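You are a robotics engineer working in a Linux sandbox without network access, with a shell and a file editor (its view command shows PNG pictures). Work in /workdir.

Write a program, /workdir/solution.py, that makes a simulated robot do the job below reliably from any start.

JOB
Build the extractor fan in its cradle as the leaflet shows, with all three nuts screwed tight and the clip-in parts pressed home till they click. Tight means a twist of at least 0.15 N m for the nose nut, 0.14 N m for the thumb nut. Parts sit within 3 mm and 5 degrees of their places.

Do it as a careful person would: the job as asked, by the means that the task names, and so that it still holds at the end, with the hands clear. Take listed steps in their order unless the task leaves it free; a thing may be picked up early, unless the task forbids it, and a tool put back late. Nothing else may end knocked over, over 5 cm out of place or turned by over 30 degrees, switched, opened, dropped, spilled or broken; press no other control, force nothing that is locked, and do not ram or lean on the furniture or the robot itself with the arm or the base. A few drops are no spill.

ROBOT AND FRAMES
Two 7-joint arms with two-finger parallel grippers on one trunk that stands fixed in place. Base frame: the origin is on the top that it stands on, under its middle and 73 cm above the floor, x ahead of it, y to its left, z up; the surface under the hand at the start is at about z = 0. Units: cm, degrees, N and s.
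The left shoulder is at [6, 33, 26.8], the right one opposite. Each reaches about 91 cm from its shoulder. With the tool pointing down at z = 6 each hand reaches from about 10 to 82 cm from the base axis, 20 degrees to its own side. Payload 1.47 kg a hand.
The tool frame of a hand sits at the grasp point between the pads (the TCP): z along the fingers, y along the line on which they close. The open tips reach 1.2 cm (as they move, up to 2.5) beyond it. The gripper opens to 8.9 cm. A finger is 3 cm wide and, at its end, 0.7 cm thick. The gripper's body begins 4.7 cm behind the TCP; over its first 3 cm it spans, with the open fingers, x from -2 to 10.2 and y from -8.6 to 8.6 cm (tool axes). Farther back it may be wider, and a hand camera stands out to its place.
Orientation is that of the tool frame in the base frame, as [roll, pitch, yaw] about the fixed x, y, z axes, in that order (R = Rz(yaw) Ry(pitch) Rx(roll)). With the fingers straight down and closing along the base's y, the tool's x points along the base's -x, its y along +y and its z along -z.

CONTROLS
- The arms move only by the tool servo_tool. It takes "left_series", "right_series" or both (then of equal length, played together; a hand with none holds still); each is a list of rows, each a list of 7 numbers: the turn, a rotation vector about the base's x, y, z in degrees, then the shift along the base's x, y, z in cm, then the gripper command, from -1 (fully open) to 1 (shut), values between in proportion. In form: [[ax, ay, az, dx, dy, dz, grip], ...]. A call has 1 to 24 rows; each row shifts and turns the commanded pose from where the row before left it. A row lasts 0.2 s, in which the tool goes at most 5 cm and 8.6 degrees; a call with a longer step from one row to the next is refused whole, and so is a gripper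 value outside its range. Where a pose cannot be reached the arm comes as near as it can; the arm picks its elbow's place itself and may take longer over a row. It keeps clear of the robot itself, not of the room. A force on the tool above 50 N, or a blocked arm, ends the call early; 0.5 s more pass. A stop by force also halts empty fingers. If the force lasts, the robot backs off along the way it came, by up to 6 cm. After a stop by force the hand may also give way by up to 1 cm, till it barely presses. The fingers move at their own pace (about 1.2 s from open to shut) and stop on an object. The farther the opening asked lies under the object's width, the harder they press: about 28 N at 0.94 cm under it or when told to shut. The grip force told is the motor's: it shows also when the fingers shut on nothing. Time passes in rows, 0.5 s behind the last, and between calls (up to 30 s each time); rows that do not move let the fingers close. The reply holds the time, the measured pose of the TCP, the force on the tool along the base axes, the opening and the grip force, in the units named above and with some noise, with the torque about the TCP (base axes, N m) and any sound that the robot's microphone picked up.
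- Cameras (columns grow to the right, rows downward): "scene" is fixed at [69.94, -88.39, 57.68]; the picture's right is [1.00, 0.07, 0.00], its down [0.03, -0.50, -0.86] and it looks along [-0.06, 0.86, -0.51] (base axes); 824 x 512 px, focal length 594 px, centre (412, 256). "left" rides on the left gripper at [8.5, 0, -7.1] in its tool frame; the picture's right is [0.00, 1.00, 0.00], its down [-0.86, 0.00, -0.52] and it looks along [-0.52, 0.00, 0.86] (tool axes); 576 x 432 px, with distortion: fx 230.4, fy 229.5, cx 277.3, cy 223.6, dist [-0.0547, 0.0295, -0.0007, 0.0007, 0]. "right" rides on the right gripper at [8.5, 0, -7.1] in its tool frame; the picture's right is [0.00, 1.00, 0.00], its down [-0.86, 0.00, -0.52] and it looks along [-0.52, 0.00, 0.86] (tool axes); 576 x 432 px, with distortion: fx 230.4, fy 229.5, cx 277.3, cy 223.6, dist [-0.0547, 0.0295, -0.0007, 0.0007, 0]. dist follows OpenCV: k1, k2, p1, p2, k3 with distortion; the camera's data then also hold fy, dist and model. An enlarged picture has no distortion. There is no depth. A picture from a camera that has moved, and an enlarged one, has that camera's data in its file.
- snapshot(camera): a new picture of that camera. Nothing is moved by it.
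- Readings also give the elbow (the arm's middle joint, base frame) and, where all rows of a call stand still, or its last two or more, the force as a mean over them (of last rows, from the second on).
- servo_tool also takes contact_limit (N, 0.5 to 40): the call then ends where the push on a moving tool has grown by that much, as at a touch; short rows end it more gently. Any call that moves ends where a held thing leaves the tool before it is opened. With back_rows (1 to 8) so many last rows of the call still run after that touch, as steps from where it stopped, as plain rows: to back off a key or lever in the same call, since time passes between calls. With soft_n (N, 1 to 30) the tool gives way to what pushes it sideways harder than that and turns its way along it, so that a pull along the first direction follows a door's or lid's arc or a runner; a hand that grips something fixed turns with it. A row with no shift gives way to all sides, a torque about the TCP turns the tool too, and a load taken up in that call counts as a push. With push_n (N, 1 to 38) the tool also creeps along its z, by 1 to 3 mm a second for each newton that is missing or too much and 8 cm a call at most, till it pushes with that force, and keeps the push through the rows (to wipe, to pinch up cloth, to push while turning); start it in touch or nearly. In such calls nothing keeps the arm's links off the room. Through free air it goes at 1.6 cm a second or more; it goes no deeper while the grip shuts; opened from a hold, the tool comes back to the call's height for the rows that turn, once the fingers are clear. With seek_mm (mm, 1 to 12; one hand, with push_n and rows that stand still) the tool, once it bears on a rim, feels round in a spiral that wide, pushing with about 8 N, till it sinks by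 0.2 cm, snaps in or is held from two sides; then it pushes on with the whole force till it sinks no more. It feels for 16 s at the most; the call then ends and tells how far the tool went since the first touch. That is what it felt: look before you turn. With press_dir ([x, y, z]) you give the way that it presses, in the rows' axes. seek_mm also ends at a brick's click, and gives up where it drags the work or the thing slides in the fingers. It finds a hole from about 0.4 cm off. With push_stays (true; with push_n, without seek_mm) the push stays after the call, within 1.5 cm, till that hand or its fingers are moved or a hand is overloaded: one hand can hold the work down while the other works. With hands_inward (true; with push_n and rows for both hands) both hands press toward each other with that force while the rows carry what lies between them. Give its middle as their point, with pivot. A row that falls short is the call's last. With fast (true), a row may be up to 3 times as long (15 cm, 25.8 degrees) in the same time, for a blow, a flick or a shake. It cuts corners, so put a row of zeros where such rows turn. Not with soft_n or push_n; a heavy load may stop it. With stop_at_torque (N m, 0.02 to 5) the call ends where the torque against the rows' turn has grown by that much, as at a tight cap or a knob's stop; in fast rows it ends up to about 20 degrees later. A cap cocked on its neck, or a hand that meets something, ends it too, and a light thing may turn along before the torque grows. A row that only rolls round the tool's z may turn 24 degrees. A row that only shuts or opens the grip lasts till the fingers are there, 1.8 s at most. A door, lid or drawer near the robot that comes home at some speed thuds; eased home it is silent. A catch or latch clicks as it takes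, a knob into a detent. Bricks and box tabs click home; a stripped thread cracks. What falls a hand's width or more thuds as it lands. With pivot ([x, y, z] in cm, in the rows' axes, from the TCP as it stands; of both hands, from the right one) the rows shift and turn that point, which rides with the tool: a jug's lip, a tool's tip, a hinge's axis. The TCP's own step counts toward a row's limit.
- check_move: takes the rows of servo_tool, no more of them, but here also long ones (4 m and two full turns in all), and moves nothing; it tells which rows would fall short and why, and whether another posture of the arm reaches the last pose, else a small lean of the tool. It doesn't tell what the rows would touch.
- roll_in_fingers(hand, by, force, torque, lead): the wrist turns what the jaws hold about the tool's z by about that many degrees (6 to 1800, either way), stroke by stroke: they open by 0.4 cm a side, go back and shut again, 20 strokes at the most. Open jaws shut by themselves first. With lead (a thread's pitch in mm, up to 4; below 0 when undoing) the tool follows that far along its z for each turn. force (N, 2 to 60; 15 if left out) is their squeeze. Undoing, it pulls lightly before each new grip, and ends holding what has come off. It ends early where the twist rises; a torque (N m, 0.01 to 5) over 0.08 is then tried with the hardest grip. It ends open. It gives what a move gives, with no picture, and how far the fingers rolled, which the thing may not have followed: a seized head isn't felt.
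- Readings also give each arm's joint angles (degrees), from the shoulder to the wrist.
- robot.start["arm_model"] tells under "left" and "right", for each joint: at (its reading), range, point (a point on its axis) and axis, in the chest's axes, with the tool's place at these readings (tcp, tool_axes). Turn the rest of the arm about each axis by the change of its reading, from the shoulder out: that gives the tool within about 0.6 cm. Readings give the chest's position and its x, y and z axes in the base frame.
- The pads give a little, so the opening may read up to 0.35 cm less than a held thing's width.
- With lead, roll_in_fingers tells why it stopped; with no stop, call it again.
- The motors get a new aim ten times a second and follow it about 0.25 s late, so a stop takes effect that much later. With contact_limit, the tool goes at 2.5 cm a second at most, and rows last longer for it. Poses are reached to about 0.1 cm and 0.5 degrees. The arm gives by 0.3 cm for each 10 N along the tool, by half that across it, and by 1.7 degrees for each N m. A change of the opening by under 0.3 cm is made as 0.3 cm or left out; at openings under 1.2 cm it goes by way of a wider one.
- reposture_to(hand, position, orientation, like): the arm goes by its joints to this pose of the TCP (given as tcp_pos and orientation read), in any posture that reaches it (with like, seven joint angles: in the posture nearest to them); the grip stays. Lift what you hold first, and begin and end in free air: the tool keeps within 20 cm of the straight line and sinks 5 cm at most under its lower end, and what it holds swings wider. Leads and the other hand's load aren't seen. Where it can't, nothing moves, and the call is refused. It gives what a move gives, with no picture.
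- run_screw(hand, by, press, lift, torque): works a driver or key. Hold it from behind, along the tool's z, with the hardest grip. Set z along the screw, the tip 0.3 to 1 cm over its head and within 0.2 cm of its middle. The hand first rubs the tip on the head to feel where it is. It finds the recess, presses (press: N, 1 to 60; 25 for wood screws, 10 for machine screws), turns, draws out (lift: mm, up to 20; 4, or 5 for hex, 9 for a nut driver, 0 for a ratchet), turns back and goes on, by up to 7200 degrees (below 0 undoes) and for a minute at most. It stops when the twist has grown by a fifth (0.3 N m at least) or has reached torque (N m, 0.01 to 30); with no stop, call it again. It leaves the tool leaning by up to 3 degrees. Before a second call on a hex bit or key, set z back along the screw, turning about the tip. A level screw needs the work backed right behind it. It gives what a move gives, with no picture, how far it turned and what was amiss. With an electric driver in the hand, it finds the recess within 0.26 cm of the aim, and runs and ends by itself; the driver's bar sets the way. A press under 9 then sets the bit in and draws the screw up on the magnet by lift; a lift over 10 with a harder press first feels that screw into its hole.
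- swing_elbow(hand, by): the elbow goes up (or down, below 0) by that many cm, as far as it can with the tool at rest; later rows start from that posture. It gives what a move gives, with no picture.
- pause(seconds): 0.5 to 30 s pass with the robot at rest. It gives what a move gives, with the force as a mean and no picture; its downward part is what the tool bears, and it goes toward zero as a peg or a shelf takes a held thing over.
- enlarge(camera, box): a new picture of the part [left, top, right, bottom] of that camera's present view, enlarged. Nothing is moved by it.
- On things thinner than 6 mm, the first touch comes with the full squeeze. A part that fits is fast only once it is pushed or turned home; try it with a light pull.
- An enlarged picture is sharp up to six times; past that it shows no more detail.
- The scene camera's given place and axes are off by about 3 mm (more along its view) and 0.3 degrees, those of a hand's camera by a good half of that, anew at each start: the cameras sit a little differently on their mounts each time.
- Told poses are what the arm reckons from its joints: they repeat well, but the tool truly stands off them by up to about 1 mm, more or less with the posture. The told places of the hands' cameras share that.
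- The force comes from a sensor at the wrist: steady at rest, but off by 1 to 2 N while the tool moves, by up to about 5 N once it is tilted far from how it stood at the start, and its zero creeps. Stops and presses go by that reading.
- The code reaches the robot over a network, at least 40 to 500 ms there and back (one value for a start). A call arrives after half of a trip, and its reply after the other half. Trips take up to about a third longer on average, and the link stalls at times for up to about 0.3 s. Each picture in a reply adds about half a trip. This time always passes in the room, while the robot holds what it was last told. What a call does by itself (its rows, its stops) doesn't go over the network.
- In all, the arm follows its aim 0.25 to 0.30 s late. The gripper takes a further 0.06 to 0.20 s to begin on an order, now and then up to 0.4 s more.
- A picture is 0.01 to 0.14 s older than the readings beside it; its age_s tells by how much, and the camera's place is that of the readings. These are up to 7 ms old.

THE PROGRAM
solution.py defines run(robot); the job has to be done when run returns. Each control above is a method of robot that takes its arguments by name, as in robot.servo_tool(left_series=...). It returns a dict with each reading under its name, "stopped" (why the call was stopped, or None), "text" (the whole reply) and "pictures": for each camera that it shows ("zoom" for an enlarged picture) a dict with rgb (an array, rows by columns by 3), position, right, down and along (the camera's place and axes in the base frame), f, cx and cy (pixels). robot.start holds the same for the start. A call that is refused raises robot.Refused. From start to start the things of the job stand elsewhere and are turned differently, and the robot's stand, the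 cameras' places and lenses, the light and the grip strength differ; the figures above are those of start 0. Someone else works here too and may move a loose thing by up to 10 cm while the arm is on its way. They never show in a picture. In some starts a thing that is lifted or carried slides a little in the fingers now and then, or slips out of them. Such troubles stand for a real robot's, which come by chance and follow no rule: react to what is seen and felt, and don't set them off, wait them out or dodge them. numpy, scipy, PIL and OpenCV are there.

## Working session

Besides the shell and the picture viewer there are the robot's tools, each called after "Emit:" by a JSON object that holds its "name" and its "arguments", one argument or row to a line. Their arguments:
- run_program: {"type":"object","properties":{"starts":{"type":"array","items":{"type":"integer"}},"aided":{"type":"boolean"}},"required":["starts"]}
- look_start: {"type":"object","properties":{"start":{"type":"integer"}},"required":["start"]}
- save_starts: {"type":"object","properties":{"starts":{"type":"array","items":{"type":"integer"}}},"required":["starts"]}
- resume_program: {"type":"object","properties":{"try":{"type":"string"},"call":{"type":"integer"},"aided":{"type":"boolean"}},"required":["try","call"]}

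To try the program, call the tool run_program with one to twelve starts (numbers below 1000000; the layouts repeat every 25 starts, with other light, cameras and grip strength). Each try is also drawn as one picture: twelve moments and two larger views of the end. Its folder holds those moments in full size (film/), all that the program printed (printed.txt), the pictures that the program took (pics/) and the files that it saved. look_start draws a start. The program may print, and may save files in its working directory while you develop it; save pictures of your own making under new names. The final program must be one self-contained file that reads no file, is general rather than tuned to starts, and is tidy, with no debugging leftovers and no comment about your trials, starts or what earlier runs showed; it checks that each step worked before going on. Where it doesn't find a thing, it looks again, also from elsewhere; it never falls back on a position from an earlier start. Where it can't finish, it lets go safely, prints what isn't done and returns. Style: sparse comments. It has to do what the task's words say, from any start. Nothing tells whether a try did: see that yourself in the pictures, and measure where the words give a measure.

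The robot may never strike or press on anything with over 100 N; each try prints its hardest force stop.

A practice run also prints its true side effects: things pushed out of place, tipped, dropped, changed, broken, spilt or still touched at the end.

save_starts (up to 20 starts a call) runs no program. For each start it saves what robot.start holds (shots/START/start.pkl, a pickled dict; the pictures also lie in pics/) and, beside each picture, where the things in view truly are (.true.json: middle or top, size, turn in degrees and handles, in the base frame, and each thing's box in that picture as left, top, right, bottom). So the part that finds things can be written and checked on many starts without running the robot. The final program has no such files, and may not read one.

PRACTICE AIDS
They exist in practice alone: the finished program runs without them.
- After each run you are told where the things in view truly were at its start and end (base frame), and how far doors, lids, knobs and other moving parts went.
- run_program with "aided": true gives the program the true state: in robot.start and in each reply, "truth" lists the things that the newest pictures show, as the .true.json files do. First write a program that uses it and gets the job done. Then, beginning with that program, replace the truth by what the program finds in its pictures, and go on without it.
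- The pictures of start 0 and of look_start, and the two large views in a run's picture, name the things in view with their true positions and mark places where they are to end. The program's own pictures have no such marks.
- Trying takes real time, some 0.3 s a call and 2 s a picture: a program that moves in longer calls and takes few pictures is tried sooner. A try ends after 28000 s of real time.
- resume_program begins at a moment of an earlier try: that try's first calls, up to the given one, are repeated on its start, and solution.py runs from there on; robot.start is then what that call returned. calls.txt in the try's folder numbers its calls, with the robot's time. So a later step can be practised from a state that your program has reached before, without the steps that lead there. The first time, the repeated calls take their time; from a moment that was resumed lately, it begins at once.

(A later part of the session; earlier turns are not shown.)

```bash
cd /workdir; grep -v -E '^found|  top|took|  down' runs/022_start3/log.txt | awk '/^==/{p=0} /-> None/{p=1} /^==|TROUBLE/{print;next} p' | grep -v confirm | cut -c1-130
```

```text
== step 4 timer module call 236 t=408
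t=489 timer module left slack 0.6 lean 0 -> None
  hold 0.88 [0.12 0.13 0.  ] [ 0.3  0.  -0.5] | slid 0.89 [0.   0.14 0.13] [ 1.1  0.1 -0.7]
  base 0.94 [-0.04  0.01 -0.01] [ 0.01 -0.01 -0.2 ]
  lowered 0.78 of 0.8 [ 0.07 -0.05]
  pushed 10 [44.88 -3.15 11.59] [0.7 0.  0.1]
  firmer 0.77 [ 0.1  -0.13]
  hold 0.91 [-0.02 -0.08  0.  ] [ 0.1  0.1 -0.5] | slid 0.76 [-0.   -0.08  0.39] [-1.4 -1.1 -0.5]
  base 0.87 [-0.01 -0.   -0.02] [ 0.02 -0.04 -0.23]
  lowered 0.55 of 0.8 [-0.02  0.02]
  pushed 10 [44.71 -3.03 11.38] [-0.2  0.3  0.8]
  firmer 0.53 [-0.02  0.02]
  hold 0.87 [0.09 0.06 0.  ] [ 0.   0.  -0.2] | slid 0.84 [0.   0.05 0.39] [-0.   5.6 -0.1]
  base 0.85 [-0.05  0.01 -0.02] [ 0.04 -0.07 -0.23]
  lowered 0.82 of 0.8 [-0.04 -0.06]
  pushed 10 [44.7  -3.   11.38] [-0.3 -0.9  1.2]
  firmer 0.73 [-0.06 -0.05]
  sought 0.47 [-0.02 -0.06]
    ['heard: snap']
  pushed 22 [44.74 -3.01 10.76] [-0.7  1.   0.6]
  verify 0.9 [ 0.02  0.   -0.03] [-0.8  0.4 -1.4]
== step 5 capacitor call 324 t=570
t=632 capacitor right slack 0.6 lean 0 -> None
  hold 0.9 [ 0.09 -0.05  0.  ] [-0.1  0.1  0. ] | slid 0.91 [ 0.   -0.05  0.09] [-0.6  0.4  0. ]
  base 0.91 [-0.02  0.03  0.01] [ 0.04 -0.05 -0.1 ]
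  lowered 0.64 of 0.8 [0.03 0.03]
  pushed 10 [44.7  -7.54 11.39] [-0.1 -1.   1.5]
  firmer 0.53 [0.02 0.03]
  hold 0.85 [ 0.12 -0.02  0.  ] [ 0.  -0.2  0. ] | slid 0.91 [ 0.   -0.02  0.11] [-0.3 -0.9 -0. ]
  base 0.78 [0.02 0.07 0.01] [ 0.04 -0.08 -0.22]
  lowered 0.72 of 0.8 [0.02 0.05]
  pushed 10 [44.62 -7.58 11.37] [1.2 0.  1.6]
  firmer 0.62 [0.01 0.03]
  hold 0.82 [0.02 0.02 0.  ] [-0.  0.  0.] | slid 0.83 [-0.    0.03  0.02] [-0.3 -0.1  0. ]
  base 0.81 [-0.05  0.03  0.  ] [ 0.04 -0.09 -0.17]
  lowered 0.74 of 0.8 [0.04 0.03]
  pushed 10 [44.59 -7.62 11.4 ] [ 1.3 -0.1  1.6]
  firmer 0.68 [0.07 0.02]
  sought 0.47 [0.03 0.01]
    ['heard: snap']
  pushed 22 [44.59 -7.62 10.76] [ 0.6 -0.7  1.4]
  verify 0.89 [ 0.   -0.02 -0.02] [ 0.6 -0.3  0. ]
== step 6 terminal block call 406 t=704
TROUBLE the terminal block is not between the jaws
t=782 terminal block right slack 0.6 lean 0 -> None
  hold 0.84 [-0.01  0.02  0.  ] [ 0.1 -0.  -0.2] | slid 0.86 [-0.    0.02 -0.02] [ 0.4  0.6 -0.4]
  base 0.96 [-0.06 -0.03 -0.01] [ 0.   -0.02  0.09]
  lowered 0.13 of 0.8 [ 0.02 -0.03]
  pushed 22 [ 44.66 -12.08  10.92] [0.9 0.3 1.1]
  verify 0.91 [-0.   -0.    0.06] [ 1.2 -0.3  0.1]
    ['heard: snap']
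  pushed 40 [ 44.72 -12.13  11.92] [-15.   -8.   38.6]
  verify 0.9 [ 0.03  0.   -0.06] [ 0.6 -0.1  0.2]
== step 7 wiring cover call 487 t=829
t=829 wiring cover right slack 0.6 lean 0 -> None
  hold 0.89 [-0.03 -0.03 -0.  ] [-0.  -0.  -0.1] | slid 0.84 [-0.   -0.03 -0.04] [-0.   0.1 -0.1]
  base 0.9 [-0.03 -0.03  0.01] [0.02 0.03 0.19]
  lowered 0.13 of 1.0 [ 0.   -0.02]
    ['heard: snap']
  pushed 22 [44.64 -7.58 10.56] [-0.3 -0.1  1.7]
  verify 0.87 [0.   0.03 0.01] [-0.1  0.1 -0.1]
== step 8 front frame call 507 t=863
t=863 front frame right slack 0.6 lean 0 -> None
  hold 0.93 [0.06 0.01 0.  ] [0.  0.1 0. ] | slid 0.93 [ 0.04 -0.    0.08] [ 0.3 -0.   0. ]
  base 0.97 [-0.   -0.02 -0.03] [ 0.01 -0.01  0.07]
  lowered 0.0 of 5.4 [0.1  0.05]
  pushed 8 [62.46 -7.6  11.22] [-0.1  0.1  1.1]
  verify 0.89 [0.07 0.04 0.  ] [-0.   0.1 -0. ]
== step 9 thumb nut call 533 t=908
t=908 thumb nut left slack 0.6 lean 0 -> None
  hold 0.67 [-0.01  0.05 -0.  ] [-0.  0.  0.] | slid 0.65 [0.   0.04 0.01] [-0.2  1.7  0. ]
  base 0.86 [ 0.   -0.02 -0.01] [ 0.01 -0.01  0.16]
  lowered 1.17 of 1.0 [0.09 0.02]
  hold 0.7 [-0.1  0.  -0. ] [-0.1  0.   0. ] | slid 0.73 [ 0.    0.02 -0.15] [ 0.1  0.7 -0. ]
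  base 0.0 [ 0.   -0.02 -0.01] [ 0.01 -0.01  0.16]
  lowered 0.99 of 1.0 [0.02 0.05]
  hold 0.68 [-0.06 -0.   -0.  ] [-0.1  0.   0. ] | slid 0.71 [-0.    0.01 -0.1 ] [ 0.1  1.5 -0. ]
  base 0.0 [ 0.   -0.02 -0.01] [ 0.01 -0.01  0.16]
  lowered 0.95 of 1.0 [ 0.04 -0.06]
    stopped: servo_tool stopped in row 2 (left hand): it sank and bears again, or is held from two sides; the commanded pose is no
  sought 0.2 [-0.19  0.17]
  stroke 6 [0.15 0.25 0.17] [0.3 0.1 2.7] [-0.02  0.06  0.02]
  stroke 11 [0.19 0.23 0.06] [0.  3.5 0.3] [ 0.03 -0.01  0.  ]
  stroke 10 [ 0.11  0.24 -0.  ] [0.1 2.8 0.1] [0.   0.02 0.01]
  stroke 10 [ 0.15  0.23 -0.11] [-0.1  3.1  0.1] [-0.03  0.    0.01]
  stroke 11 [ 0.12  0.18 -0.16] [-0.7  1.   2.6] [ 0.    0.01 -0.01]
  stroke 11 [ 0.17  0.23 -0.23] [-0.4  2.9  2. ] [-0.02  0.02  0.01]
  stroke 10 [ 0.17  0.26 -0.27] [-1.2  3.7  1.6] [ 0.02 -0.02  0.01]
  stroke 10 [ 0.17  0.23 -0.31] [1.9 1.4 1.5] [ 0.08 -0.02  0.02]
  stroke 11 [ 0.14  0.2  -0.38] [-0.7  2.9  3.2] [-0.05 -0.02  0.01]
  stroke 11 [ 0.11  0.16 -0.46] [-0.7  0.9  2.6] [0.04 0.   0.02]
  stroke 11 [-0.09  0.17 -0.46] [-0.4 -0.9 -0.2] [ 0.05 -0.01 -0.15]
    stopped: roll_in_fingers the twist at the wrist rose to the torque asked for
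  roll [-0.07  0.23 -0.48]
  verify 0.8 [-0.07 -0.    0.  ] [-0.1 -0.2 -0. ]
== step 10 thumb nut call 656 t=1100
t=1121 thumb nut right slack 0.6 lean 0 -> None
  hold 0.73 [-0.11 -0.06 -0.  ] [ 0.   0.1 -0. ] | slid 0.77 [ 0.   -0.07 -0.11] [-0.1  0.8 -0. ]
  base 0.85 [-0.03 -0.01 -0.02] [-0.02 -0.02 -0.23]
  lowered 0.46 of 1.0 [0.02 0.02]
  stroke 6 [0.2  0.09 0.43] [-0.2  0.5  2.3] [-0.08  0.03  0.01]
  stroke 11 [ 0.15 -0.01  0.46] [ 1.1 -2.   1.8] [-0.06  0.05  0.  ]
  stroke 10 [0.1  0.01 0.34] [-2.1 -2.1  0.8] [ 0.03 -0.02  0.01]
  stroke 10 [ 0.12 -0.04  0.21] [ 2.  -2.6 -0.1] [0.07 0.1  0.01]
  stroke 11 [0.11 0.03 0.16] [ 2.1 -2.2  1.8] [-0.03  0.1  -0.02]
  stroke 11 [ 0.1  -0.03  0.1 ] [ 2.2 -2.3  0.6] [-0.02  0.17  0.01]
  stroke 10 [ 0.07  0.04 -0.01] [3.3 0.  0.4] [0.   0.14 0.02]
  stroke 10 [ 0.09 -0.04 -0.05] [ 0.2 -3.3  1. ] [-0.03  0.04  0.01]
  stroke 11 [ 0.1  -0.02 -0.14] [ 1.4 -2.5  1.3] [0.01 0.14 0.01]
  stroke 11 [ 0.09 -0.01 -0.2 ] [-0.4  0.5  2.2] [-0.11  0.09  0.01]
  stroke 10 [-0.07  0.05 -0.23] [1.3 0.6 0. ] [-0.19  0.09 -0.19]
    stopped: roll_in_fingers the twist at the wrist rose to the torque asked for
  roll [-0.09  0.02 -0.23]
  verify 0.81 [ 0.    0.01 -0.05] [-0.  -0.1  0. ]
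== step 11 pilot lens call 778 t=1319
t=1319 pilot lens right slack 0.6 lean 0 -> None
  hold 0.84 [-0.01 -0.01  0.  ] [ 0.1 -0.1 -0. ] | slid 0.84 [-0.   -0.01 -0.01] [ 0.4 -0.4 -0. ]
  base 0.86 [0.03 0.   0.03] [-0.02 -0.   -0.18]
  lowered 0.05 of 0.45 [-0.06 -0.05]
    ['heard: snap']
  pushed 22 [44.6  -7.68 13.28] [ 0.7 -0.6 -2.2]
  verify 0.85 [-0.01  0.01  0.07] [-0.4  0.3 -0. ]
== step 12 slat call 803 t=1353
t=1353 slat left slack 0.6 lean 0 -> None
```

```bash
cd /workdir && wc -l src/* && cat build.sh && cat src/a_geo.py src/b_parts.py
```

```text
  218 src/a_geo.py
  125 src/b_parts.py
  178 src/c_vision.py
  199 src/d_bench.py
  174 src/e_arm.py
  113 src/f_job.py
  218 src/g_plan.py
  201 src/h_hand.py
  190 src/i_build.py
   56 src/z_dev.txt
 1672 total
#!/bin/bash
# build.sh [extra dev files]: dev build; build.sh final: clean build
cd /workdir
if [ "$1" = final ]; then cat src/[a-y]_*.py | grep -v '  # dev$' > solution.py; else cat src/[a-y]_*.py src/z_dev.txt "$@" > solution.py; fi
python3 -m py_compile solution.py && wc -l solution.py
"""Builds the extractor fan with two arms, from pictures of the hand cameras and by touch. Units: cm, degrees, N."""
from functools import lru_cache
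from itertools import islice, product

import cv2
import numpy as np
from scipy.linalg import block_diag
from scipy.spatial.transform import Rotation

X, Y, Z = EYE = np.eye(3)
DOWN = np.diag([-1.0, 1.0, -1.0])
CORNERS = np.array(list(product((-1, 1), repeat=3)), float)


# ---------------------------------------------------------------- geometry

def turn(axis, degrees):
    return Rotation.from_rotvec(np.radians(degrees) * np.asarray(axis, float)).as_matrix()


def turn_between(a, b):
    """Rotation vector, in radians, that takes orientation a to b."""
    return Rotation.from_matrix(b @ a.T).as_rotvec()


def length(v):
    return np.linalg.norm(v, axis=-1)


def unit(v):
    return v / np.maximum(length(v), 1e-9)[..., None]


def angle(a, b):
    return float(np.degrees(np.arccos(np.clip(unit(a) @ unit(b), -1, 1))))


def wrap(a, period=360.0):
    return (a + period / 2) % period - period / 2


class Pose:
    def __init__(self, p=(0, 0, 0), R=EYE):
        self.p, self.R = np.array(p, float), np.array(R, float)

    def __call__(self, points):
        return np.asarray(points, float) @ self.R.T + self.p

    def __mul__(self, other):
        return Pose(self(other.p), self.R @ other.R)

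    def local(self, points):
        return (np.asarray(points, float) - self.p) @ self.R

    def inv(self):
        return Pose(-self.p @ self.R, self.R.T)

    def shifted(self, by):
        return Pose(self.p + by, self.R)

    def nudged(self, step):
        return Pose(self.p + step[:3], Rotation.from_rotvec(step[3:]).as_matrix() @ self.R)

    def step_to(self, other):
        return np.r_[other.p - self.p, turn_between(self.R, other.R)]

    @property
    def yaw(self):
        return float(np.degrees(np.arctan2(self.R[1, 0] - self.R[0, 1], self.R[0, 0] + self.R[1, 1])))

    @property
    def tilt(self):
        return angle(self.R[:, 2], Z)


class Blocks:
    """Oriented boxes that stand in for a body when clearance or line of sight is checked."""

    def __init__(self, mid=(), half=(), axes=None):
        self.mid, self.half = np.reshape(mid, (-1, 3)), np.reshape(half, (-1, 3))
        self.axes = np.tile(EYE, (len(self.mid), 1, 1)) if axes is None else np.reshape(axes, (-1, 3, 3))

    @staticmethod
    def spanning(*spans):
        """Each span is (x0, x1, y0, y1, z0, z1)."""
        ends = np.reshape(spans, (-1, 3, 2)).astype(float)
        return Blocks(ends.mean(2), np.ptp(ends, axis=2) / 2)

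    @staticmethod
    def disc(r, z0, z1):
        return Blocks.spanning((-r, r, -0.41 * r, 0.41 * r, z0, z1)).around(0, 45, 90, 135)

    def around(self, *yaws):
        return sum((self.at(Pose(R=turn(Z, yaw))) for yaw in yaws), Blocks())

    def __add__(self, other):
        return Blocks(np.r_[self.mid, other.mid], np.r_[self.half, other.half], np.r_[self.axes, other.axes])

    def __getitem__(self, index):
        return Blocks(self.mid[index], self.half[index], self.axes[index])

    def at(self, pose):
        return Blocks(pose(self.mid), self.half, self.axes @ pose.R.T)

    def grown(self, by):
        return Blocks(self.mid, self.half + by, self.axes)

    @property
    def corners(self):
        return (self.mid[:, None] + (CORNERS * self.half[:, None]) @ self.axes).reshape(-1, 3)

    def distance(self, points):
        """From each point to each box."""
        local = np.einsum('bij,...bj->...bi', self.axes, points[..., None, :] - self.mid)
        return length(np.maximum(np.abs(local) - self.half, 0))

    def clearance(self, other, most=2.0):
        """The least gap between the two sets, by separating axes."""
        i, j = np.nonzero(other.distance(self.mid) - length(self.half)[:, None] < most)
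        if not len(i):
            return most
        a, b = self[i], other[j]
        crossed = np.cross(a.axes[:, :, None], b.axes[:, None]).reshape(-1, 9, 3) + 1e-7
        ways = unit(np.concatenate([a.axes, b.axes, crossed], 1))
        spread = sum(np.abs(ways @ s.axes.transpose(0, 2, 1)) @ s.half[..., None] for s in (a, b))
        return min(most, (np.abs(ways @ (a.mid - b.mid)[..., None]) - spread).max(1).min())

    def hide(self, eye, points):
        hidden = np.zeros(points.shape[:-1], bool)
        for mid, half, axes in zip(self.mid, self.half, self.axes):
            start, way = axes @ (eye - mid), (points - eye) @ axes.T + 1e-9
            a, b = (-half - start) / way, (half - start) / way
            hidden |= np.maximum(np.minimum(a, b).max(-1), 0) < np.minimum(np.maximum(a, b).min(-1), 1)
        return hidden


def box(hx, hy, z0, z1, x=0.0, y=0.0, cut=False, bevel=0.0, corner=0.0, edges=True):
    return dict(round=False, half=np.array([hx, hy, (z1 - z0) / 2]), mid=np.array([x, y, (z0 + z1) / 2]),
                cut=cut, bevel=bevel, corner=max(corner, bevel), edges=edges)


def rod(r, z0, z1, x=0.0, y=0.0, **more):
    return dict(box(r, r, z0, z1, x, y, **more), round=True)


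class Shape:
    """Boxes and upright cylinders, added or cut in turn, with sample points along the resulting edges."""
    RAY = 0.06 * np.arange(1, 19) ** 1.7

    def __init__(self, *solids, wires=(), step=0.15):
        self.solids = solids
        edges = [self._edges(s, step) for s in solids if s['edges']]
        edges += [((w[1:] + w[:-1]) / 2, unit(w[1:] - w[:-1]), 0 * w[1:], 0 * w[1:, 0], np.zeros(len(w) - 1, bool))
                  for w in wires]
        self.point, self.along, self.out, self.radius, self.smooth = (np.concatenate(a) for a in zip(*edges))

    def inside(self, points):
        result = np.zeros(points.shape[:-1], bool)
        for s in self.solids:
            d = np.abs(points - s['mid'])
            hit = d[..., 2] < s['half'][2]
            if s['round']:
                hit &= d[..., 0] ** 2 + d[..., 1] ** 2 < s['half'][0] ** 2
            else:
                hit &= (d[..., 0] < s['half'][0]) & (d[..., 1] < s['half'][1])
            result = result & ~hit if s['cut'] else result | hit
        return result

    def _edges(self, s, step):
        half, rows, sides = s['half'], [], []

        def spread(h, spare):
            h = max(h - spare, 0.01)
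            n = max(2, int(round(2 * h / step)))
            return (np.arange(n) + 0.5) * 2 * h / n - h
        if s['round']:
            n = max(12, int(2 * np.pi * half[0] / step))
            for a in np.arange(n) * 2 * np.pi / n:
                e = np.array([np.cos(a), np.sin(a), 0])
                rows += [(e * half[0] + k * half[2] * Z, np.cross(Z, e), e, Z) for k in (-1, 1)]
            if not s['cut'] and half[2] > step:
                sides = [z for z in spread(half[2], s['bevel']) if not self.inside(s['mid'] + [half[0] + 0.03, 0, z])]
        else:
            for i, j, k in product(range(3), (-1, 1), (-1, 1)):
                t, a, b = np.roll(EYE, -i, 0)
                rows += [(t * u + (a * j + b * k) * half, t, a, b)
                         for u in spread(half[i], s['corner' if i < 2 else 'bevel'])]
        p, t, a, b = (np.array(v) for v in zip(*rows))
        p = p + s['mid']
        quads = np.stack([a + b, a - b, b - a, -a - b], 1)
        filled = self.inside(p[:, None] + 0.02 * quads)
        keep = filled.sum(1) == 1
        out, t = -unit((quads * filled[..., None]).sum(1))[keep], t[keep]
        r = np.where(t[:, 2] > 0.5, s['corner'], s['bevel'])
        p = p[keep] - out * r[:, None] * 2 ** 0.5
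        if sides:
            c = np.repeat(s['mid'] + np.outer(sides, Z), 2, 0)
            p, t, r = np.r_[p, c], np.r_[t, np.tile(Z, (len(c), 1))], np.r_[r, np.full(len(c), half[0])]
            out = np.r_[out, np.tile([X, -X], (len(sides), 1))]
        return p, t, out, r, np.arange(len(p)) >= keep.sum()

    def underside(self, pose):
        """The lowest point across each edge."""
        return pose(self.point) - np.outer(self.radius * length(self.along @ pose.R[:2].T), Z)

    def seen_from(self, eye):
        """The edge points in view, their normals across the line of sight, and the edges' directions."""
        normal = unit(np.cross(self.along, self.point - eye))
        lean = (normal * self.out).sum(1)
        normal *= np.where(lean < 0, -1, 1)[:, None]
        outline = self.smooth | (np.abs(lean) > 0.707)
        point = self.point + self.radius[:, None] * np.where(outline[:, None], normal, self.out)
        lift = np.where(self.smooth[:, None], normal, self.out) * (0.02 + 0.42 * self.radius * ~self.smooth)[:, None]
        sight = unit(eye - point)
        hidden = self.inside((point + lift)[:, None] + sight[:, None] * self.RAY[:, None]).any(1)
        vague = (np.abs((sight * self.along).sum(1)) > 0.95) | (~outline & (self.radius > 0.16))
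        shown = ~hidden & ~vague
        return point[shown], normal[shown], self.along[shown]


# ---------------------------------------------------------------- the kit, as the leaflet shows it

UPRIGHT, ON_SIDE, ON_END, UPTURNED = EYE, turn(X, 90), turn(Y, 90), turn(X, 180)


class Kind:
    """A part's model. Its origin is the middle of its underside.

    spin: the turn about z that leaves it alike (0: round). handles: (span, axes that the jaws may close along).
    tips: how high over its underside the fingertips are when it is fitted. rests: how it may lie, likeliest first.
    """

    def __init__(self, name, tone, shape, body, spin, tips=0.0, handles=None, rests=(UPRIGHT, ON_SIDE, UPTURNED)):
        self.name, self.tone, self.shape, self.body = name, tone, shape, body
        self.spin, self.tips, self.rests = spin, tips, rests
        self.round = spin not in (90, 180, 360)
        self.handles = [(Blocks.spanning(s), axes) for s, axes in handles] if handles else [(body[:1], (0, 1, 2))]
        self.middle = np.average(body.mid, 0, body.half.prod(1))
        self.radius = length(body.corners - self.middle).max()


def span(hx, hy, z0, z1, x=0.0, y=0.0):
    return x - hx, x + hx, y - hy, y + hy, z0, z1


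def blade(k):
    u, r = np.linspace(-1, 1, 8), np.linspace(1.9, 4.6, 8)
    for u, r in ((u, 4.6 + 0 * u), (0 * r - 1, r), (0 * r + 1, r)):
        a = np.radians(k * 360 / 7 + 17.5 * u - 1.75 * (4.6 - r))
        yield np.c_[r * np.cos(a), r * np.sin(a), 0.85 + 0.63 * u]


def nut(name, tone, r, top):
    shape = Shape(rod(r, 0, 1.55, bevel=0.12), rod(0.6 * r, 1.55, top, edges=False), rod(0.3, 0, 1, cut=True))
    return Kind(name, tone, shape, Blocks.disc(r, 0, top), 0, 0.3, [(span(r, r, 0, 1.55), (0, 1))])


def module(name, tone, hx, hy, top):
    return Kind(name, tone, Shape(box(hx, hy, 0, top, bevel=0.08)), Blocks.spanning(span(hx, hy, 0, top)), 180, 1.05,
                rests=(ON_SIDE, UPRIGHT, ON_END))


STUDS = [(-6.95, 6.95), (6.95, -6.95)]
NOTCHES = [-5.0, -2.5, 0.0, 2.5, 5.0]
BOARD = -10.59
PLATE_HEIGHT, MAT_HEIGHT = 7.1, 1.2

HOUSING = Kind('housing', 'white', Shape(
    box(10.5, 8, -0.3, 0, x=-2.5, edges=False), rod(5.3, -5.8, 0, edges=False), rod(5, -5.8, 0, cut=True),
    box(1.95, 7.6, 0, 1, x=BOARD, bevel=0.03), box(0.86, 1.56, 0.2, 1, BOARD, -4.6, cut=True),
    box(0.66, 1.86, 0.2, 1, BOARD, 4.4, cut=True), rod(0.95, 0.2, 1, BOARD, cut=True),
    box(2.21, 2.21, -5.5, -3.8, bevel=0.03), box(1.85, 1.85, -5.2, -3.8, cut=True),
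    *[rod(0.21, 0, 5.43, x, y, bevel=0.05) for x, y in STUDS], step=0.3,
    wires=[np.linspace([x, -7.4, 0], [x, 7.4, 0], 30) for x in (-13, 8)]
    + [np.linspace([-12.4, y, 0], [7.4, y, 0], 40) for y in (-7.97, 7.97)]),
    Blocks.spanning((5, 8, -8, 8, -0.3, 0), (-13, -8, -8, 8, -0.3, 0), span(1.95, 7.6, 0, 1, BOARD),
                    *[span(0.21, 0.21, 0, 5.43, x, y) for x, y in STUDS])
    + Blocks.spanning((5, 8, -8, 8, -0.3, 0)).around(90, 180, 270)
    + Blocks.spanning((5, 5.9, -2.4, 2.4, -5.8, 0)).around(*range(0, 360, 45)), 360, rests=(UPRIGHT,))
CRADLE = Blocks.spanning((-13.9, 9, 6.5, 9.1, -5.9, -0.3), (-13.9, 9, 8.1, 9.1, -5.9, 0.05),
                         (-13.9, 9, -9.1, -6.5, -5.9, -0.3), (-13.9, 9, -9.1, -8.1, -5.9, 0.05))
MAT = Kind('mat', 'mat', Shape(box(15.8, 42.5, -1.2, 0), step=0.8), Blocks.spanning(span(15.8, 42.5, -1.2, 0)), 180)
MAT_UNDER_HOUSING = Pose([-2, 0, MAT_HEIGHT - PLATE_HEIGHT])

MOTOR = Kind('motor', 'dark', Shape(
    box(1.78, 1.78, 0, 2.8, bevel=0.05), rod(1.55, 2.8, 2.87, bevel=0.03), rod(0.62, 2.87, 3.7, bevel=0.05),
    rod(0.29, 3.7, 7.4, bevel=0.05)),
    Blocks.spanning(span(1.8, 1.8, 0, 2.8), span(0.6, 0.6, 2.8, 3.7), span(0.3, 0.3, 3.7, 7.4)), 90, 1.7,
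    [(span(1.8, 1.8, 0, 2.8), (0, 1))], rests=(UPRIGHT, ON_SIDE))
HOOD = Kind('hood', 'dark', Shape(
    box(2.19, 2.19, 0, 2, bevel=0.05), box(1.85, 1.85, 0, 1.6, cut=True), rod(0.8, 1.6, 2, cut=True)),
    Blocks.spanning(span(2.2, 2.2, 0, 2)), 90, 0.4)
IMPELLER = Kind('impeller', 'orange', Shape(
    rod(1.61, 0, 2.8, bevel=0.05), rod(0.33, 0, 2.8, cut=True), wires=[w for k in range(7) for w in blade(k)]),
    Blocks.disc(1.6, 0, 2.8) + Blocks.disc(4.6, 0.1, 1.55), 360 / 7, 1.8,
    [(span(1.65, 1.65, 1.55, 2.8), (0, 1))], rests=(UPRIGHT,))
NOSE_NUT = nut('nose nut', 'dark', 1.37, 1.9)
THUMB_NUT = nut('thumb nut', 'chrome', 1.02, 1.8)
TIMER = module('timer module', 'blue', 1.8, 0.6, 2.5)
TERMINAL = module('terminal block', 'green', 1.5, 0.8, 2.2)
CAPACITOR = Kind('capacitor', 'yellow', Shape(rod(0.905, 0.12, 2.4), rod(0.785, 0, 2.52)),
                 Blocks.disc(0.9, 0, 2.5), 0, 1.05, [(span(0.9, 0.9, 0, 2.5), (0, 1, 2))], rests=(ON_SIDE, UPRIGHT))
COVER = Kind('wiring cover', 'white', Shape(
    box(2.34, 8, 0, 3.6, bevel=0.03, corner=0.3), box(2, 7.65, 0, 3, cut=True), rod(0.52, 3, 3.6, cut=True), step=0.3),
    Blocks.spanning(span(2.35, 8, 0, 3.6)), 180, 1.2, [(span(2.35, 2, 0, 3.6), (0, 2))])
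FRAME = Kind('front frame', 'white', Shape(
    box(8.02, 8.02, 0, 4.4, bevel=0.03, corner=0.5), box(6.2, 5.8, 0, 4.4, cut=True),
    *[box(0.49, 6.55, 3.7, 4.4, x, cut=True) for x in NOTCHES], *[rod(0.29, 0, 4.4, x, y, cut=True) for x, y in STUDS],
    step=0.3),
    Blocks.spanning(span(0.9, 8, 0, 4.4, x=7.1), span(8, 1.1, 0, 4.4, y=6.9)).around(0, 180), 180, 1.6,
    [(span(0.9, 2, 0, 4.4, x=s * 7.1), (0,)) for s in (-1, 1)] + [(span(2, 1.1, 0, 4.4, y=s * 6.9), (1,)) for s in (-1, 1)],
    rests=(UPRIGHT,))
LENS = Kind('pilot lens', 'red', Shape(rod(0.8, 0.45, 1.36), rod(0.51, 1.36, 1.65), rod(0.47, 0, 0.45), step=0.12),
            Blocks.disc(0.8, 0.45, 1.65) + Blocks.spanning(span(0.45, 0.45, 0, 0.45)), 0, 0.6,
            [(span(0.8, 0.8, 0.45, 1.4), (0, 1))])
SLAT = Kind('slat', 'white', Shape(box(0.45, 6.49, 0, 1.59, bevel=0.05), step=0.3),
            Blocks.spanning(span(0.45, 6.5, 0, 1.6)), 180, 0.8, [(span(0.45, 2, 0, 1.6), (0, 2))], rests=(UPRIGHT, ON_END))
KIT = [FRAME, COVER, *[SLAT] * 5, IMPELLER, HOOD, NOSE_NUT, MOTOR, THUMB_NUT, THUMB_NUT, TERMINAL, CAPACITOR, TIMER, LENS]
MARKED = (TIMER, TERMINAL, CAPACITOR)


class Seat:
    """A part's place in the frame of its base. It meets the base at the height entry over that, and is free at clear."""

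    def __init__(self, kind, fix, at, entry, clear=None, yaw=0, base=HOUSING):
        self.kind, self.fix, self.base = kind, fix, base
        self.pose, self.entry, self.clear = Pose(at, turn(Z, yaw)), entry, clear or entry


SEATS = [
    Seat(MOTOR, 'set', (0, 0, -5.2), 1.4, 5.2),
    Seat(HOOD, 'click', (0, 0, -3.8), 1.4, 6.0),
    Seat(IMPELLER, 'set', (0, 0, -1.6), 3.8),
    Seat(NOSE_NUT, 'screw', (0, 0, 1.2), 1.0),
    Seat(TIMER, 'click', (BOARD, 4.4, 0.2), 0.8, yaw=90),
    Seat(CAPACITOR, 'click', (BOARD, 0, 0.2), 0.8),
    Seat(TERMINAL, 'click', (BOARD, -4.6, 0.2), 0.8, yaw=90),
    Seat(COVER, 'click', (BOARD, 0, 0), 1.0, 2.8),
    Seat(FRAME, 'set', (0, 0, 0), 5.4),
    *[Seat(THUMB_NUT, 'screw', (x, y, 4.4), 1.0) for x, y in STUDS],
    Seat(LENS, 'click', (0, 0, 3.15), 0.45, base=COVER),
    *[Seat(SLAT, 'click', (x, 0, 3.7), 0.7, base=FRAME) for x in NOTCHES],
]
```

```bash
cd /workdir && cat src/e_arm.py src/f_job.py
```

```text
# ---------------------------------------------------------------- the arms

class Trouble(Exception):
    """A step didn't go as expected; the job looks again and tries anew."""


class Link:
    """The robot, its latest readings, and a count of the clicks that it has heard."""

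    def __init__(self, robot):
        self.robot, self.reply, self.clicks = robot, robot.start, 0

    def call(self, name, **arguments):
        self.reply = {**self.reply, **getattr(self.robot, name)(**arguments)}
        heard = [line for line in self.reply['text'].splitlines() if line.startswith('heard')]
        self.clicks += any('snap' in line or 'click' in line for line in heard)
        note_call(name, arguments, self.reply, heard)  # dev
        return self.reply


def tip_reach(gap):
    return np.sqrt(5.5 ** 2 - (gap / 2 - 0.93) ** 2) - 3.03


def fingers(gap):
    g, tip = gap / 2, tip_reach(gap)
    return Blocks.spanning((-1.55, 1.55, g, g + 0.65, tip - 3.9, tip), (-0.8, 0.8, g, g + 1.15, tip - 3.9, tip - 1.3),
                           (-1.55, 1.55, g, g + 1.6, tip - 5.3, tip - 3.9),
                           (-1.5, 1.5, g, g + 3.4, tip - 8, tip - 5.3)).around(0, 180)


PALM = Blocks.spanning((-2.3, 2.3, -5.5, 5.5, -8, -4.5), (-4.2, 4.2, -5.5, 5.5, -18, -7.5), (-8, -4, -4, 4, -16, -8.6),
                       (2, 11.2, -3.2, 3.2, -11, -5.1), (-5.5, 5.5, -5.5, 5.5, -30, -18))
STILL = np.zeros(6)


class Arm:
    def __init__(self, link, side):
        self.link, self.side, self.sign = link, side, 1 if side == 'left' else -1
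        start = link.robot.start
        model, chest = start['arm_model'][side], np.array(start['chest position'])
        self.home, self.axes = np.array(model['at']), unit(np.array(model['axis']))
        self.pivots = np.array(model['point']) + chest
        self.zero = Pose(model['tcp'] + chest, Rotation.from_matrix(np.transpose(model['tool_axes'])).as_matrix())
        self.shoulder = self.pivots[0]
        self.offset, self.skew = np.zeros(3), Pose()
        self.lens = View(start['pictures'][side])
        self.mount = self.pose.inv() * self.lens.cam
        self.command, self.solved = -1.0, {}
        self.held = self.grasp = None

    def read(self, key):
        return np.array(self.link.reply[f'{self.side}_{key}'], float)

    @property
    def pose(self):
        R = Rotation.from_euler('xyz', self.read('orientation'), degrees=True).as_matrix()
        return Pose(self.read('tcp_pos') + self.offset, R)

    @property
    def gap(self):
        return float(self.read('finger_gap'))

    def forward(self, q):
        """The tool's pose, and each joint's place and axis."""
        R, p, pivots, axes = EYE, 0, [], []
        for pivot, axis, spin in zip(self.pivots, self.axes,
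                                     Rotation.from_rotvec(self.axes * np.radians(q - self.home)[:, None]).as_matrix()):
            pivots.append(R @ pivot + p)
            axes.append(R @ axis)
            R = R @ spin
            p = pivots[-1] - R @ pivot
        return Pose(p, R) * self.zero, np.array(pivots), np.array(axes)

    def solve(self, pose):
        """Joint angles with the elbow straight up, or None where the pose is not within easy reach."""
        key = np.round(np.r_[pose.p, 20 * pose.R.ravel()], 1).tobytes()
        if key not in self.solved:
            self.solved[key] = self._solve(pose)
        return self.solved[key]

    def _solve(self, pose):
        wrist = pose([0, 0, -24.5]) - self.shoulder
        if length(wrist) > 73:
            return None
        bearing = -self.sign * np.degrees(np.arctan2(wrist[1], wrist[0]))
        q = np.array([bearing, 15, 0, 95, 0, 70, wrap(bearing - 180 + self.sign * Pose(R=pose.R @ DOWN).yaw)])
        free = [0, 1, 3, 4, 5, 6]
        for _ in range(16):
            now, pivots, axes = self.forward(q)
            error = now.step_to(pose) / [30, 30, 30, 1, 1, 1]
            if np.abs(error).max() < 1e-3:
                q[6] = wrap(q[6])
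                easy = 34 < q[3] < 167 and abs(q[4]) < 110 and 15 < q[5] < 160 and abs(q[6]) < 150 and abs(q[1]) < 100
                return q if easy else None
            J = np.c_[np.cross(axes, now.p - pivots) / 30, axes].T[:, free]
            step = np.degrees(np.linalg.solve(J.T @ J + 1e-3 * np.eye(6), J.T @ error))
            q[free] += step * min(1, 25 / np.abs(step).max())
        return None

    def forearm(self, q):
        elbow, wrist = self.forward(q)[1][3:5]
        along = unit(wrist - elbow)
        across = unit(np.cross(along, Z))
        return Blocks((elbow + wrist) / 2, [length(wrist - elbow) / 2 + 5, 6, 6], [along, across, np.cross(along, across)])

    def servo(self, rows, **options):
        """Plays rows of (turn, shift); tells whether they ran to their end."""
        rows = [[float(v) for v in row] + [self.command] for row in rows]
        for i in range(0, len(rows), 24):
            if self.link.call('servo_tool', **{f'{self.side}_series': rows[i:i + 24]}, **options)['stopped']:
                return False
        return True

    def move(self, pose, step=3.0, **options):
        shift, rotation = pose.p - self.pose.p, np.degrees(turn_between(self.pose.R, pose.R))
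        n = int(np.ceil(max(length(shift) / step, length(rotation) / 7, 1e-6)))
        return self.servo([np.r_[rotation, shift] / n] * n, **options)

    def shift(self, by, step=3.0, **options):
        return self.move(self.pose.shifted(by), step, **options)

    def withdraw(self, pose):
        """Backs out of a contact, which the robot may take for a loss of what it held and stop at."""
        any(self.move(pose, 1.5) for _ in range(3))

    def settle(self, pose):
        for _ in range(5):
            error = self.pose.step_to(pose)
            if length(error[:2]) < 0.035 and abs(error[2]) < 0.08 and np.degrees(length(error[3:])) < 0.3:
                return
            self.move(pose, contact_limit=8)

    def swing(self, pose):
        """Goes by the joints, which also puts the elbow up again."""
        angles = Rotation.from_matrix(pose.R).as_euler('xyz', degrees=True)
        try:
            return not self.link.call('reposture_to', hand=self.side, position=(pose.p - self.offset).tolist(),
                                      orientation=angles.tolist(), like=self.solve(pose).tolist())['stopped']
        except self.link.robot.Refused:
            note('refused', show(pose))  # dev
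            return self.move(pose)

    def set_gap(self, gap):
        self.command = float(np.clip(1 - gap / 4.44, -1, 1))
        self.servo([STILL])

    def look(self, points, margin=0.5):
        """An enlarged picture that holds these points."""
        self.lens.cam, size = self.pose * self.mount, self.lens.size
        points = np.atleast_2d(points)
        uv = self.lens.project(points)
        pad = margin * self.lens.f[0] / max(self.lens.cam.local(points)[:, 2].min(), 5)
        low, high = np.clip(uv.min(0) - pad, 0, size), np.clip(uv.max(0) + pad, 0, size)
        half = size / 2 * np.clip(((high - low) / size).max(), 1 / 6, 1)
        middle = np.clip((low + high) / 2, half, size - half)
        frame = [int(round(v)) for v in np.r_[middle - half, middle + half]]
        picture = self.link.call('enlarge', camera=self.side, box=frame)['pictures']['zoom']
        view = View(picture, (fingers(self.gap) + PALM[:1]).at(self.pose))
        view.cam = (view.cam * self.skew).shifted(self.offset)
        return view

    def viewpoints(self, target, eye):
        """Tool poses that put the camera at the eye with the target in free view, the most upright first."""
        sight, poses = unit(target - eye), []
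        for yaw, slant in product(range(0, 360, 20), (12, 25)):
            y = unit(np.cross(sight, turn(Z, yaw) @ X))
            z = turn(y, slant) @ sight
            R = np.c_[np.cross(y, z), y, z]
            cost = angle(z, -Z) + slant + 12 * abs(y[0]) + 0.06 * abs(wrap(yaw))
            poses.append((cost, Pose(eye - R @ self.mount.p, R)))
        return [pose for _, pose in sorted(poses, key=lambda c: c[0])]


# ---------------------------------------------------------------- getting about and looking

def square(middle, hx, hy):
    return middle + CORNERS[::2] * [hx, hy, 0]


class Worker:
    def __init__(self, robot):
        self.link, self.bench = Link(robot), Bench()
        self.arms = [Arm(self.link, side) for side in ('left', 'right')]

    def other(self, arm):
        return self.arms[arm is self.arms[0]]

    def arms_for(self, point):
        return sorted(self.arms, key=lambda arm: length(point - arm.shoulder))

    def hand(self, arm):
        """The hand with what it holds, in the tool's frame."""
        blocks = fingers(arm.gap) + PALM
        return blocks + arm.held.kind.body.at(arm.grasp.hold.inv()) if arm.held else blocks

    def reachable(self, arm, pose, height):
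        """The pose raised to a height, and drawn toward the shoulder as far as that needs."""
        inward = unit((arm.shoulder - pose.p) * [1, 1, 0])
        raised = (pose.shifted(max(height - pose.p[2], 0) * Z + k * inward) for k in range(0, 14, 2))
        return next((p for p in raised if arm.solve(p) is not None), None)

    def travel(self, arm, goal, more=Blocks()):
        """From free air to free air, as low as the way allows."""
        obstacles, hand, now = self.bench.obstacles(arm.held) + more, self.hand(arm), arm.pose

        def room(poses):
            return min(hand.at(pose).clearance(obstacles, 3.0) for pose in poses)

        def line(a, b):
            return [a.nudged(a.step_to(b) * k) for k in np.linspace(0, 1, 8)]
        joints, enough = arm.read('joint angles'), min(2.5, room([now, goal])) * 0.7 - 0.05
        if length(goal.p - now.p) < 15 and np.abs(joints - arm.solve(goal)).max() < 35 and abs(joints[2]) < 12 and \
                room(line(now, goal)) >= enough:
            arrived = arm.move(goal)
        else:
            for height in (0, 12, 16, 20, 24, 28, 33, 38):
                a = now if now.p[2] >= height else self.reachable(arm, now, height) or now.shifted((height - now.p[2]) * Z)
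                b = goal if goal.p[2] > height - 0.5 else self.reachable(arm, goal, height) or goal
                first = joints if a is now or arm.solve(a) is None else arm.solve(a)
                if room(arm.forward(q)[0] for q in np.linspace(first, arm.solve(b), 20)) > 2.5:
                    break
            over = self.reachable(arm, goal, goal.p[2] + 5) or goal
            descent = [pose for pose in (over, goal) if pose.p[2] < b.p[2] - 0.1]
            arrived = (a is now or arm.move(a)) and arm.swing(b) and all(map(arm.move, descent))
        if not arrived:
            raise Trouble(f'the {arm.side} arm was stopped on its way')

    def park(self, arm):
        rest = Pose([34, 50 * arm.sign, 34], turn(Z, 130 * arm.sign) @ DOWN)
        if length(arm.pose.p - rest.p) > 3:
            self.travel(arm, rest)

    def go(self, arm, goal):
        self.park(self.other(arm))
        self.travel(arm, goal)

    def view_from(self, eye, points, arms=None, margin=0.5):
        target = np.atleast_2d(points).mean(0)
        obstacles = self.bench.obstacles()
        for nearer in (0, 0.15, 0.3):
            for arm in arms or self.arms_for(target):
                for pose in arm.viewpoints(target, eye + nearer * (arm.shoulder - eye) * [1, 1, 0]):
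                    q = arm.solve(pose)
                    if q is not None and (self.hand(arm).at(pose) + arm.forearm(q)).clearance(obstacles, 3) > 2.5:
                        self.go(arm, pose)
                        return arm.look(points, margin)
        raise Trouble('no place to look from')

    def find_station(self):
        """Finds the housing, and sets each hand's camera and reckoning by it."""
        bench, views = self.bench, [View(self.link.robot.start['pictures'][arm.side]) for arm in self.arms]
        pose, match = bench.find_housing(views)
        for arm, yaw in product(self.arms, (90, 180)):
            if match < 0.5:
                arm.swing(Pose([45, 12 * arm.sign, 36], turn(Z, yaw * arm.sign) @ DOWN))
                pose, match = bench.find_housing([View(self.link.call('snapshot', camera=arm.side)['pictures'][arm.side])])
        if match < 0.5:
            raise Trouble('the housing is not to be seen')
        bench.housing.pose, bench.mat.pose = pose, pose * MAT_UNDER_HOUSING
        found = []
        for arm in self.arms:
            views = []
            for yaw, lean, distance in ((45, 0, 30), (110, 0, 19.5), (160, 15, 30), (270, -10, 30)):
                R = turn(Z, arm.sign * yaw) @ turn(Y, lean) @ DOWN
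                eye = pose([-2.5, 0, 0]) - distance * R @ turn(Y, -20) @ Z
                self.go(arm, self.reachable(arm, Pose(eye - R @ arm.mount.p, R), 0))
                views.append(arm.look(pose(square(-2.5 * X, 10.5, 8))))
            seen, arm.skew = fit_camera(pose, views, Blocks())
            if fit(HOUSING.shape, seen, views, [0.08], belief(0.01, 0.01))[1] < 0.6:
                raise Trouble('the pictures of the housing disagree')
            found.append(seen)
        pose = found[0].nudged(found[0].step_to(found[1]) / 2)
        bench.housing.pose = Pose(pose.p, turn(Z, pose.yaw))
        bench.mat.pose = bench.housing.pose * MAT_UNDER_HOUSING
        for arm, seen in zip(self.arms, found):
            arm.offset = pose.p - seen.p

    def scan(self, middle, turned=0):
        """Two pictures of a patch of the bench, from different sides."""
        ways = [turn(Z, turned) @ [k * 10, k * 4, 0] + 35 * Z for k in (1, -1)]
        return [self.view_from(middle + way, square(middle, 12.5, 17), margin=0) for way in ways]

    def cells(self):
        return [self.bench.mat.pose([x, y, 0]) for x, y in ((-13, -31), (10, -31), (10, 0), (-13, 0), (-13, 31), (10, 31))]
```

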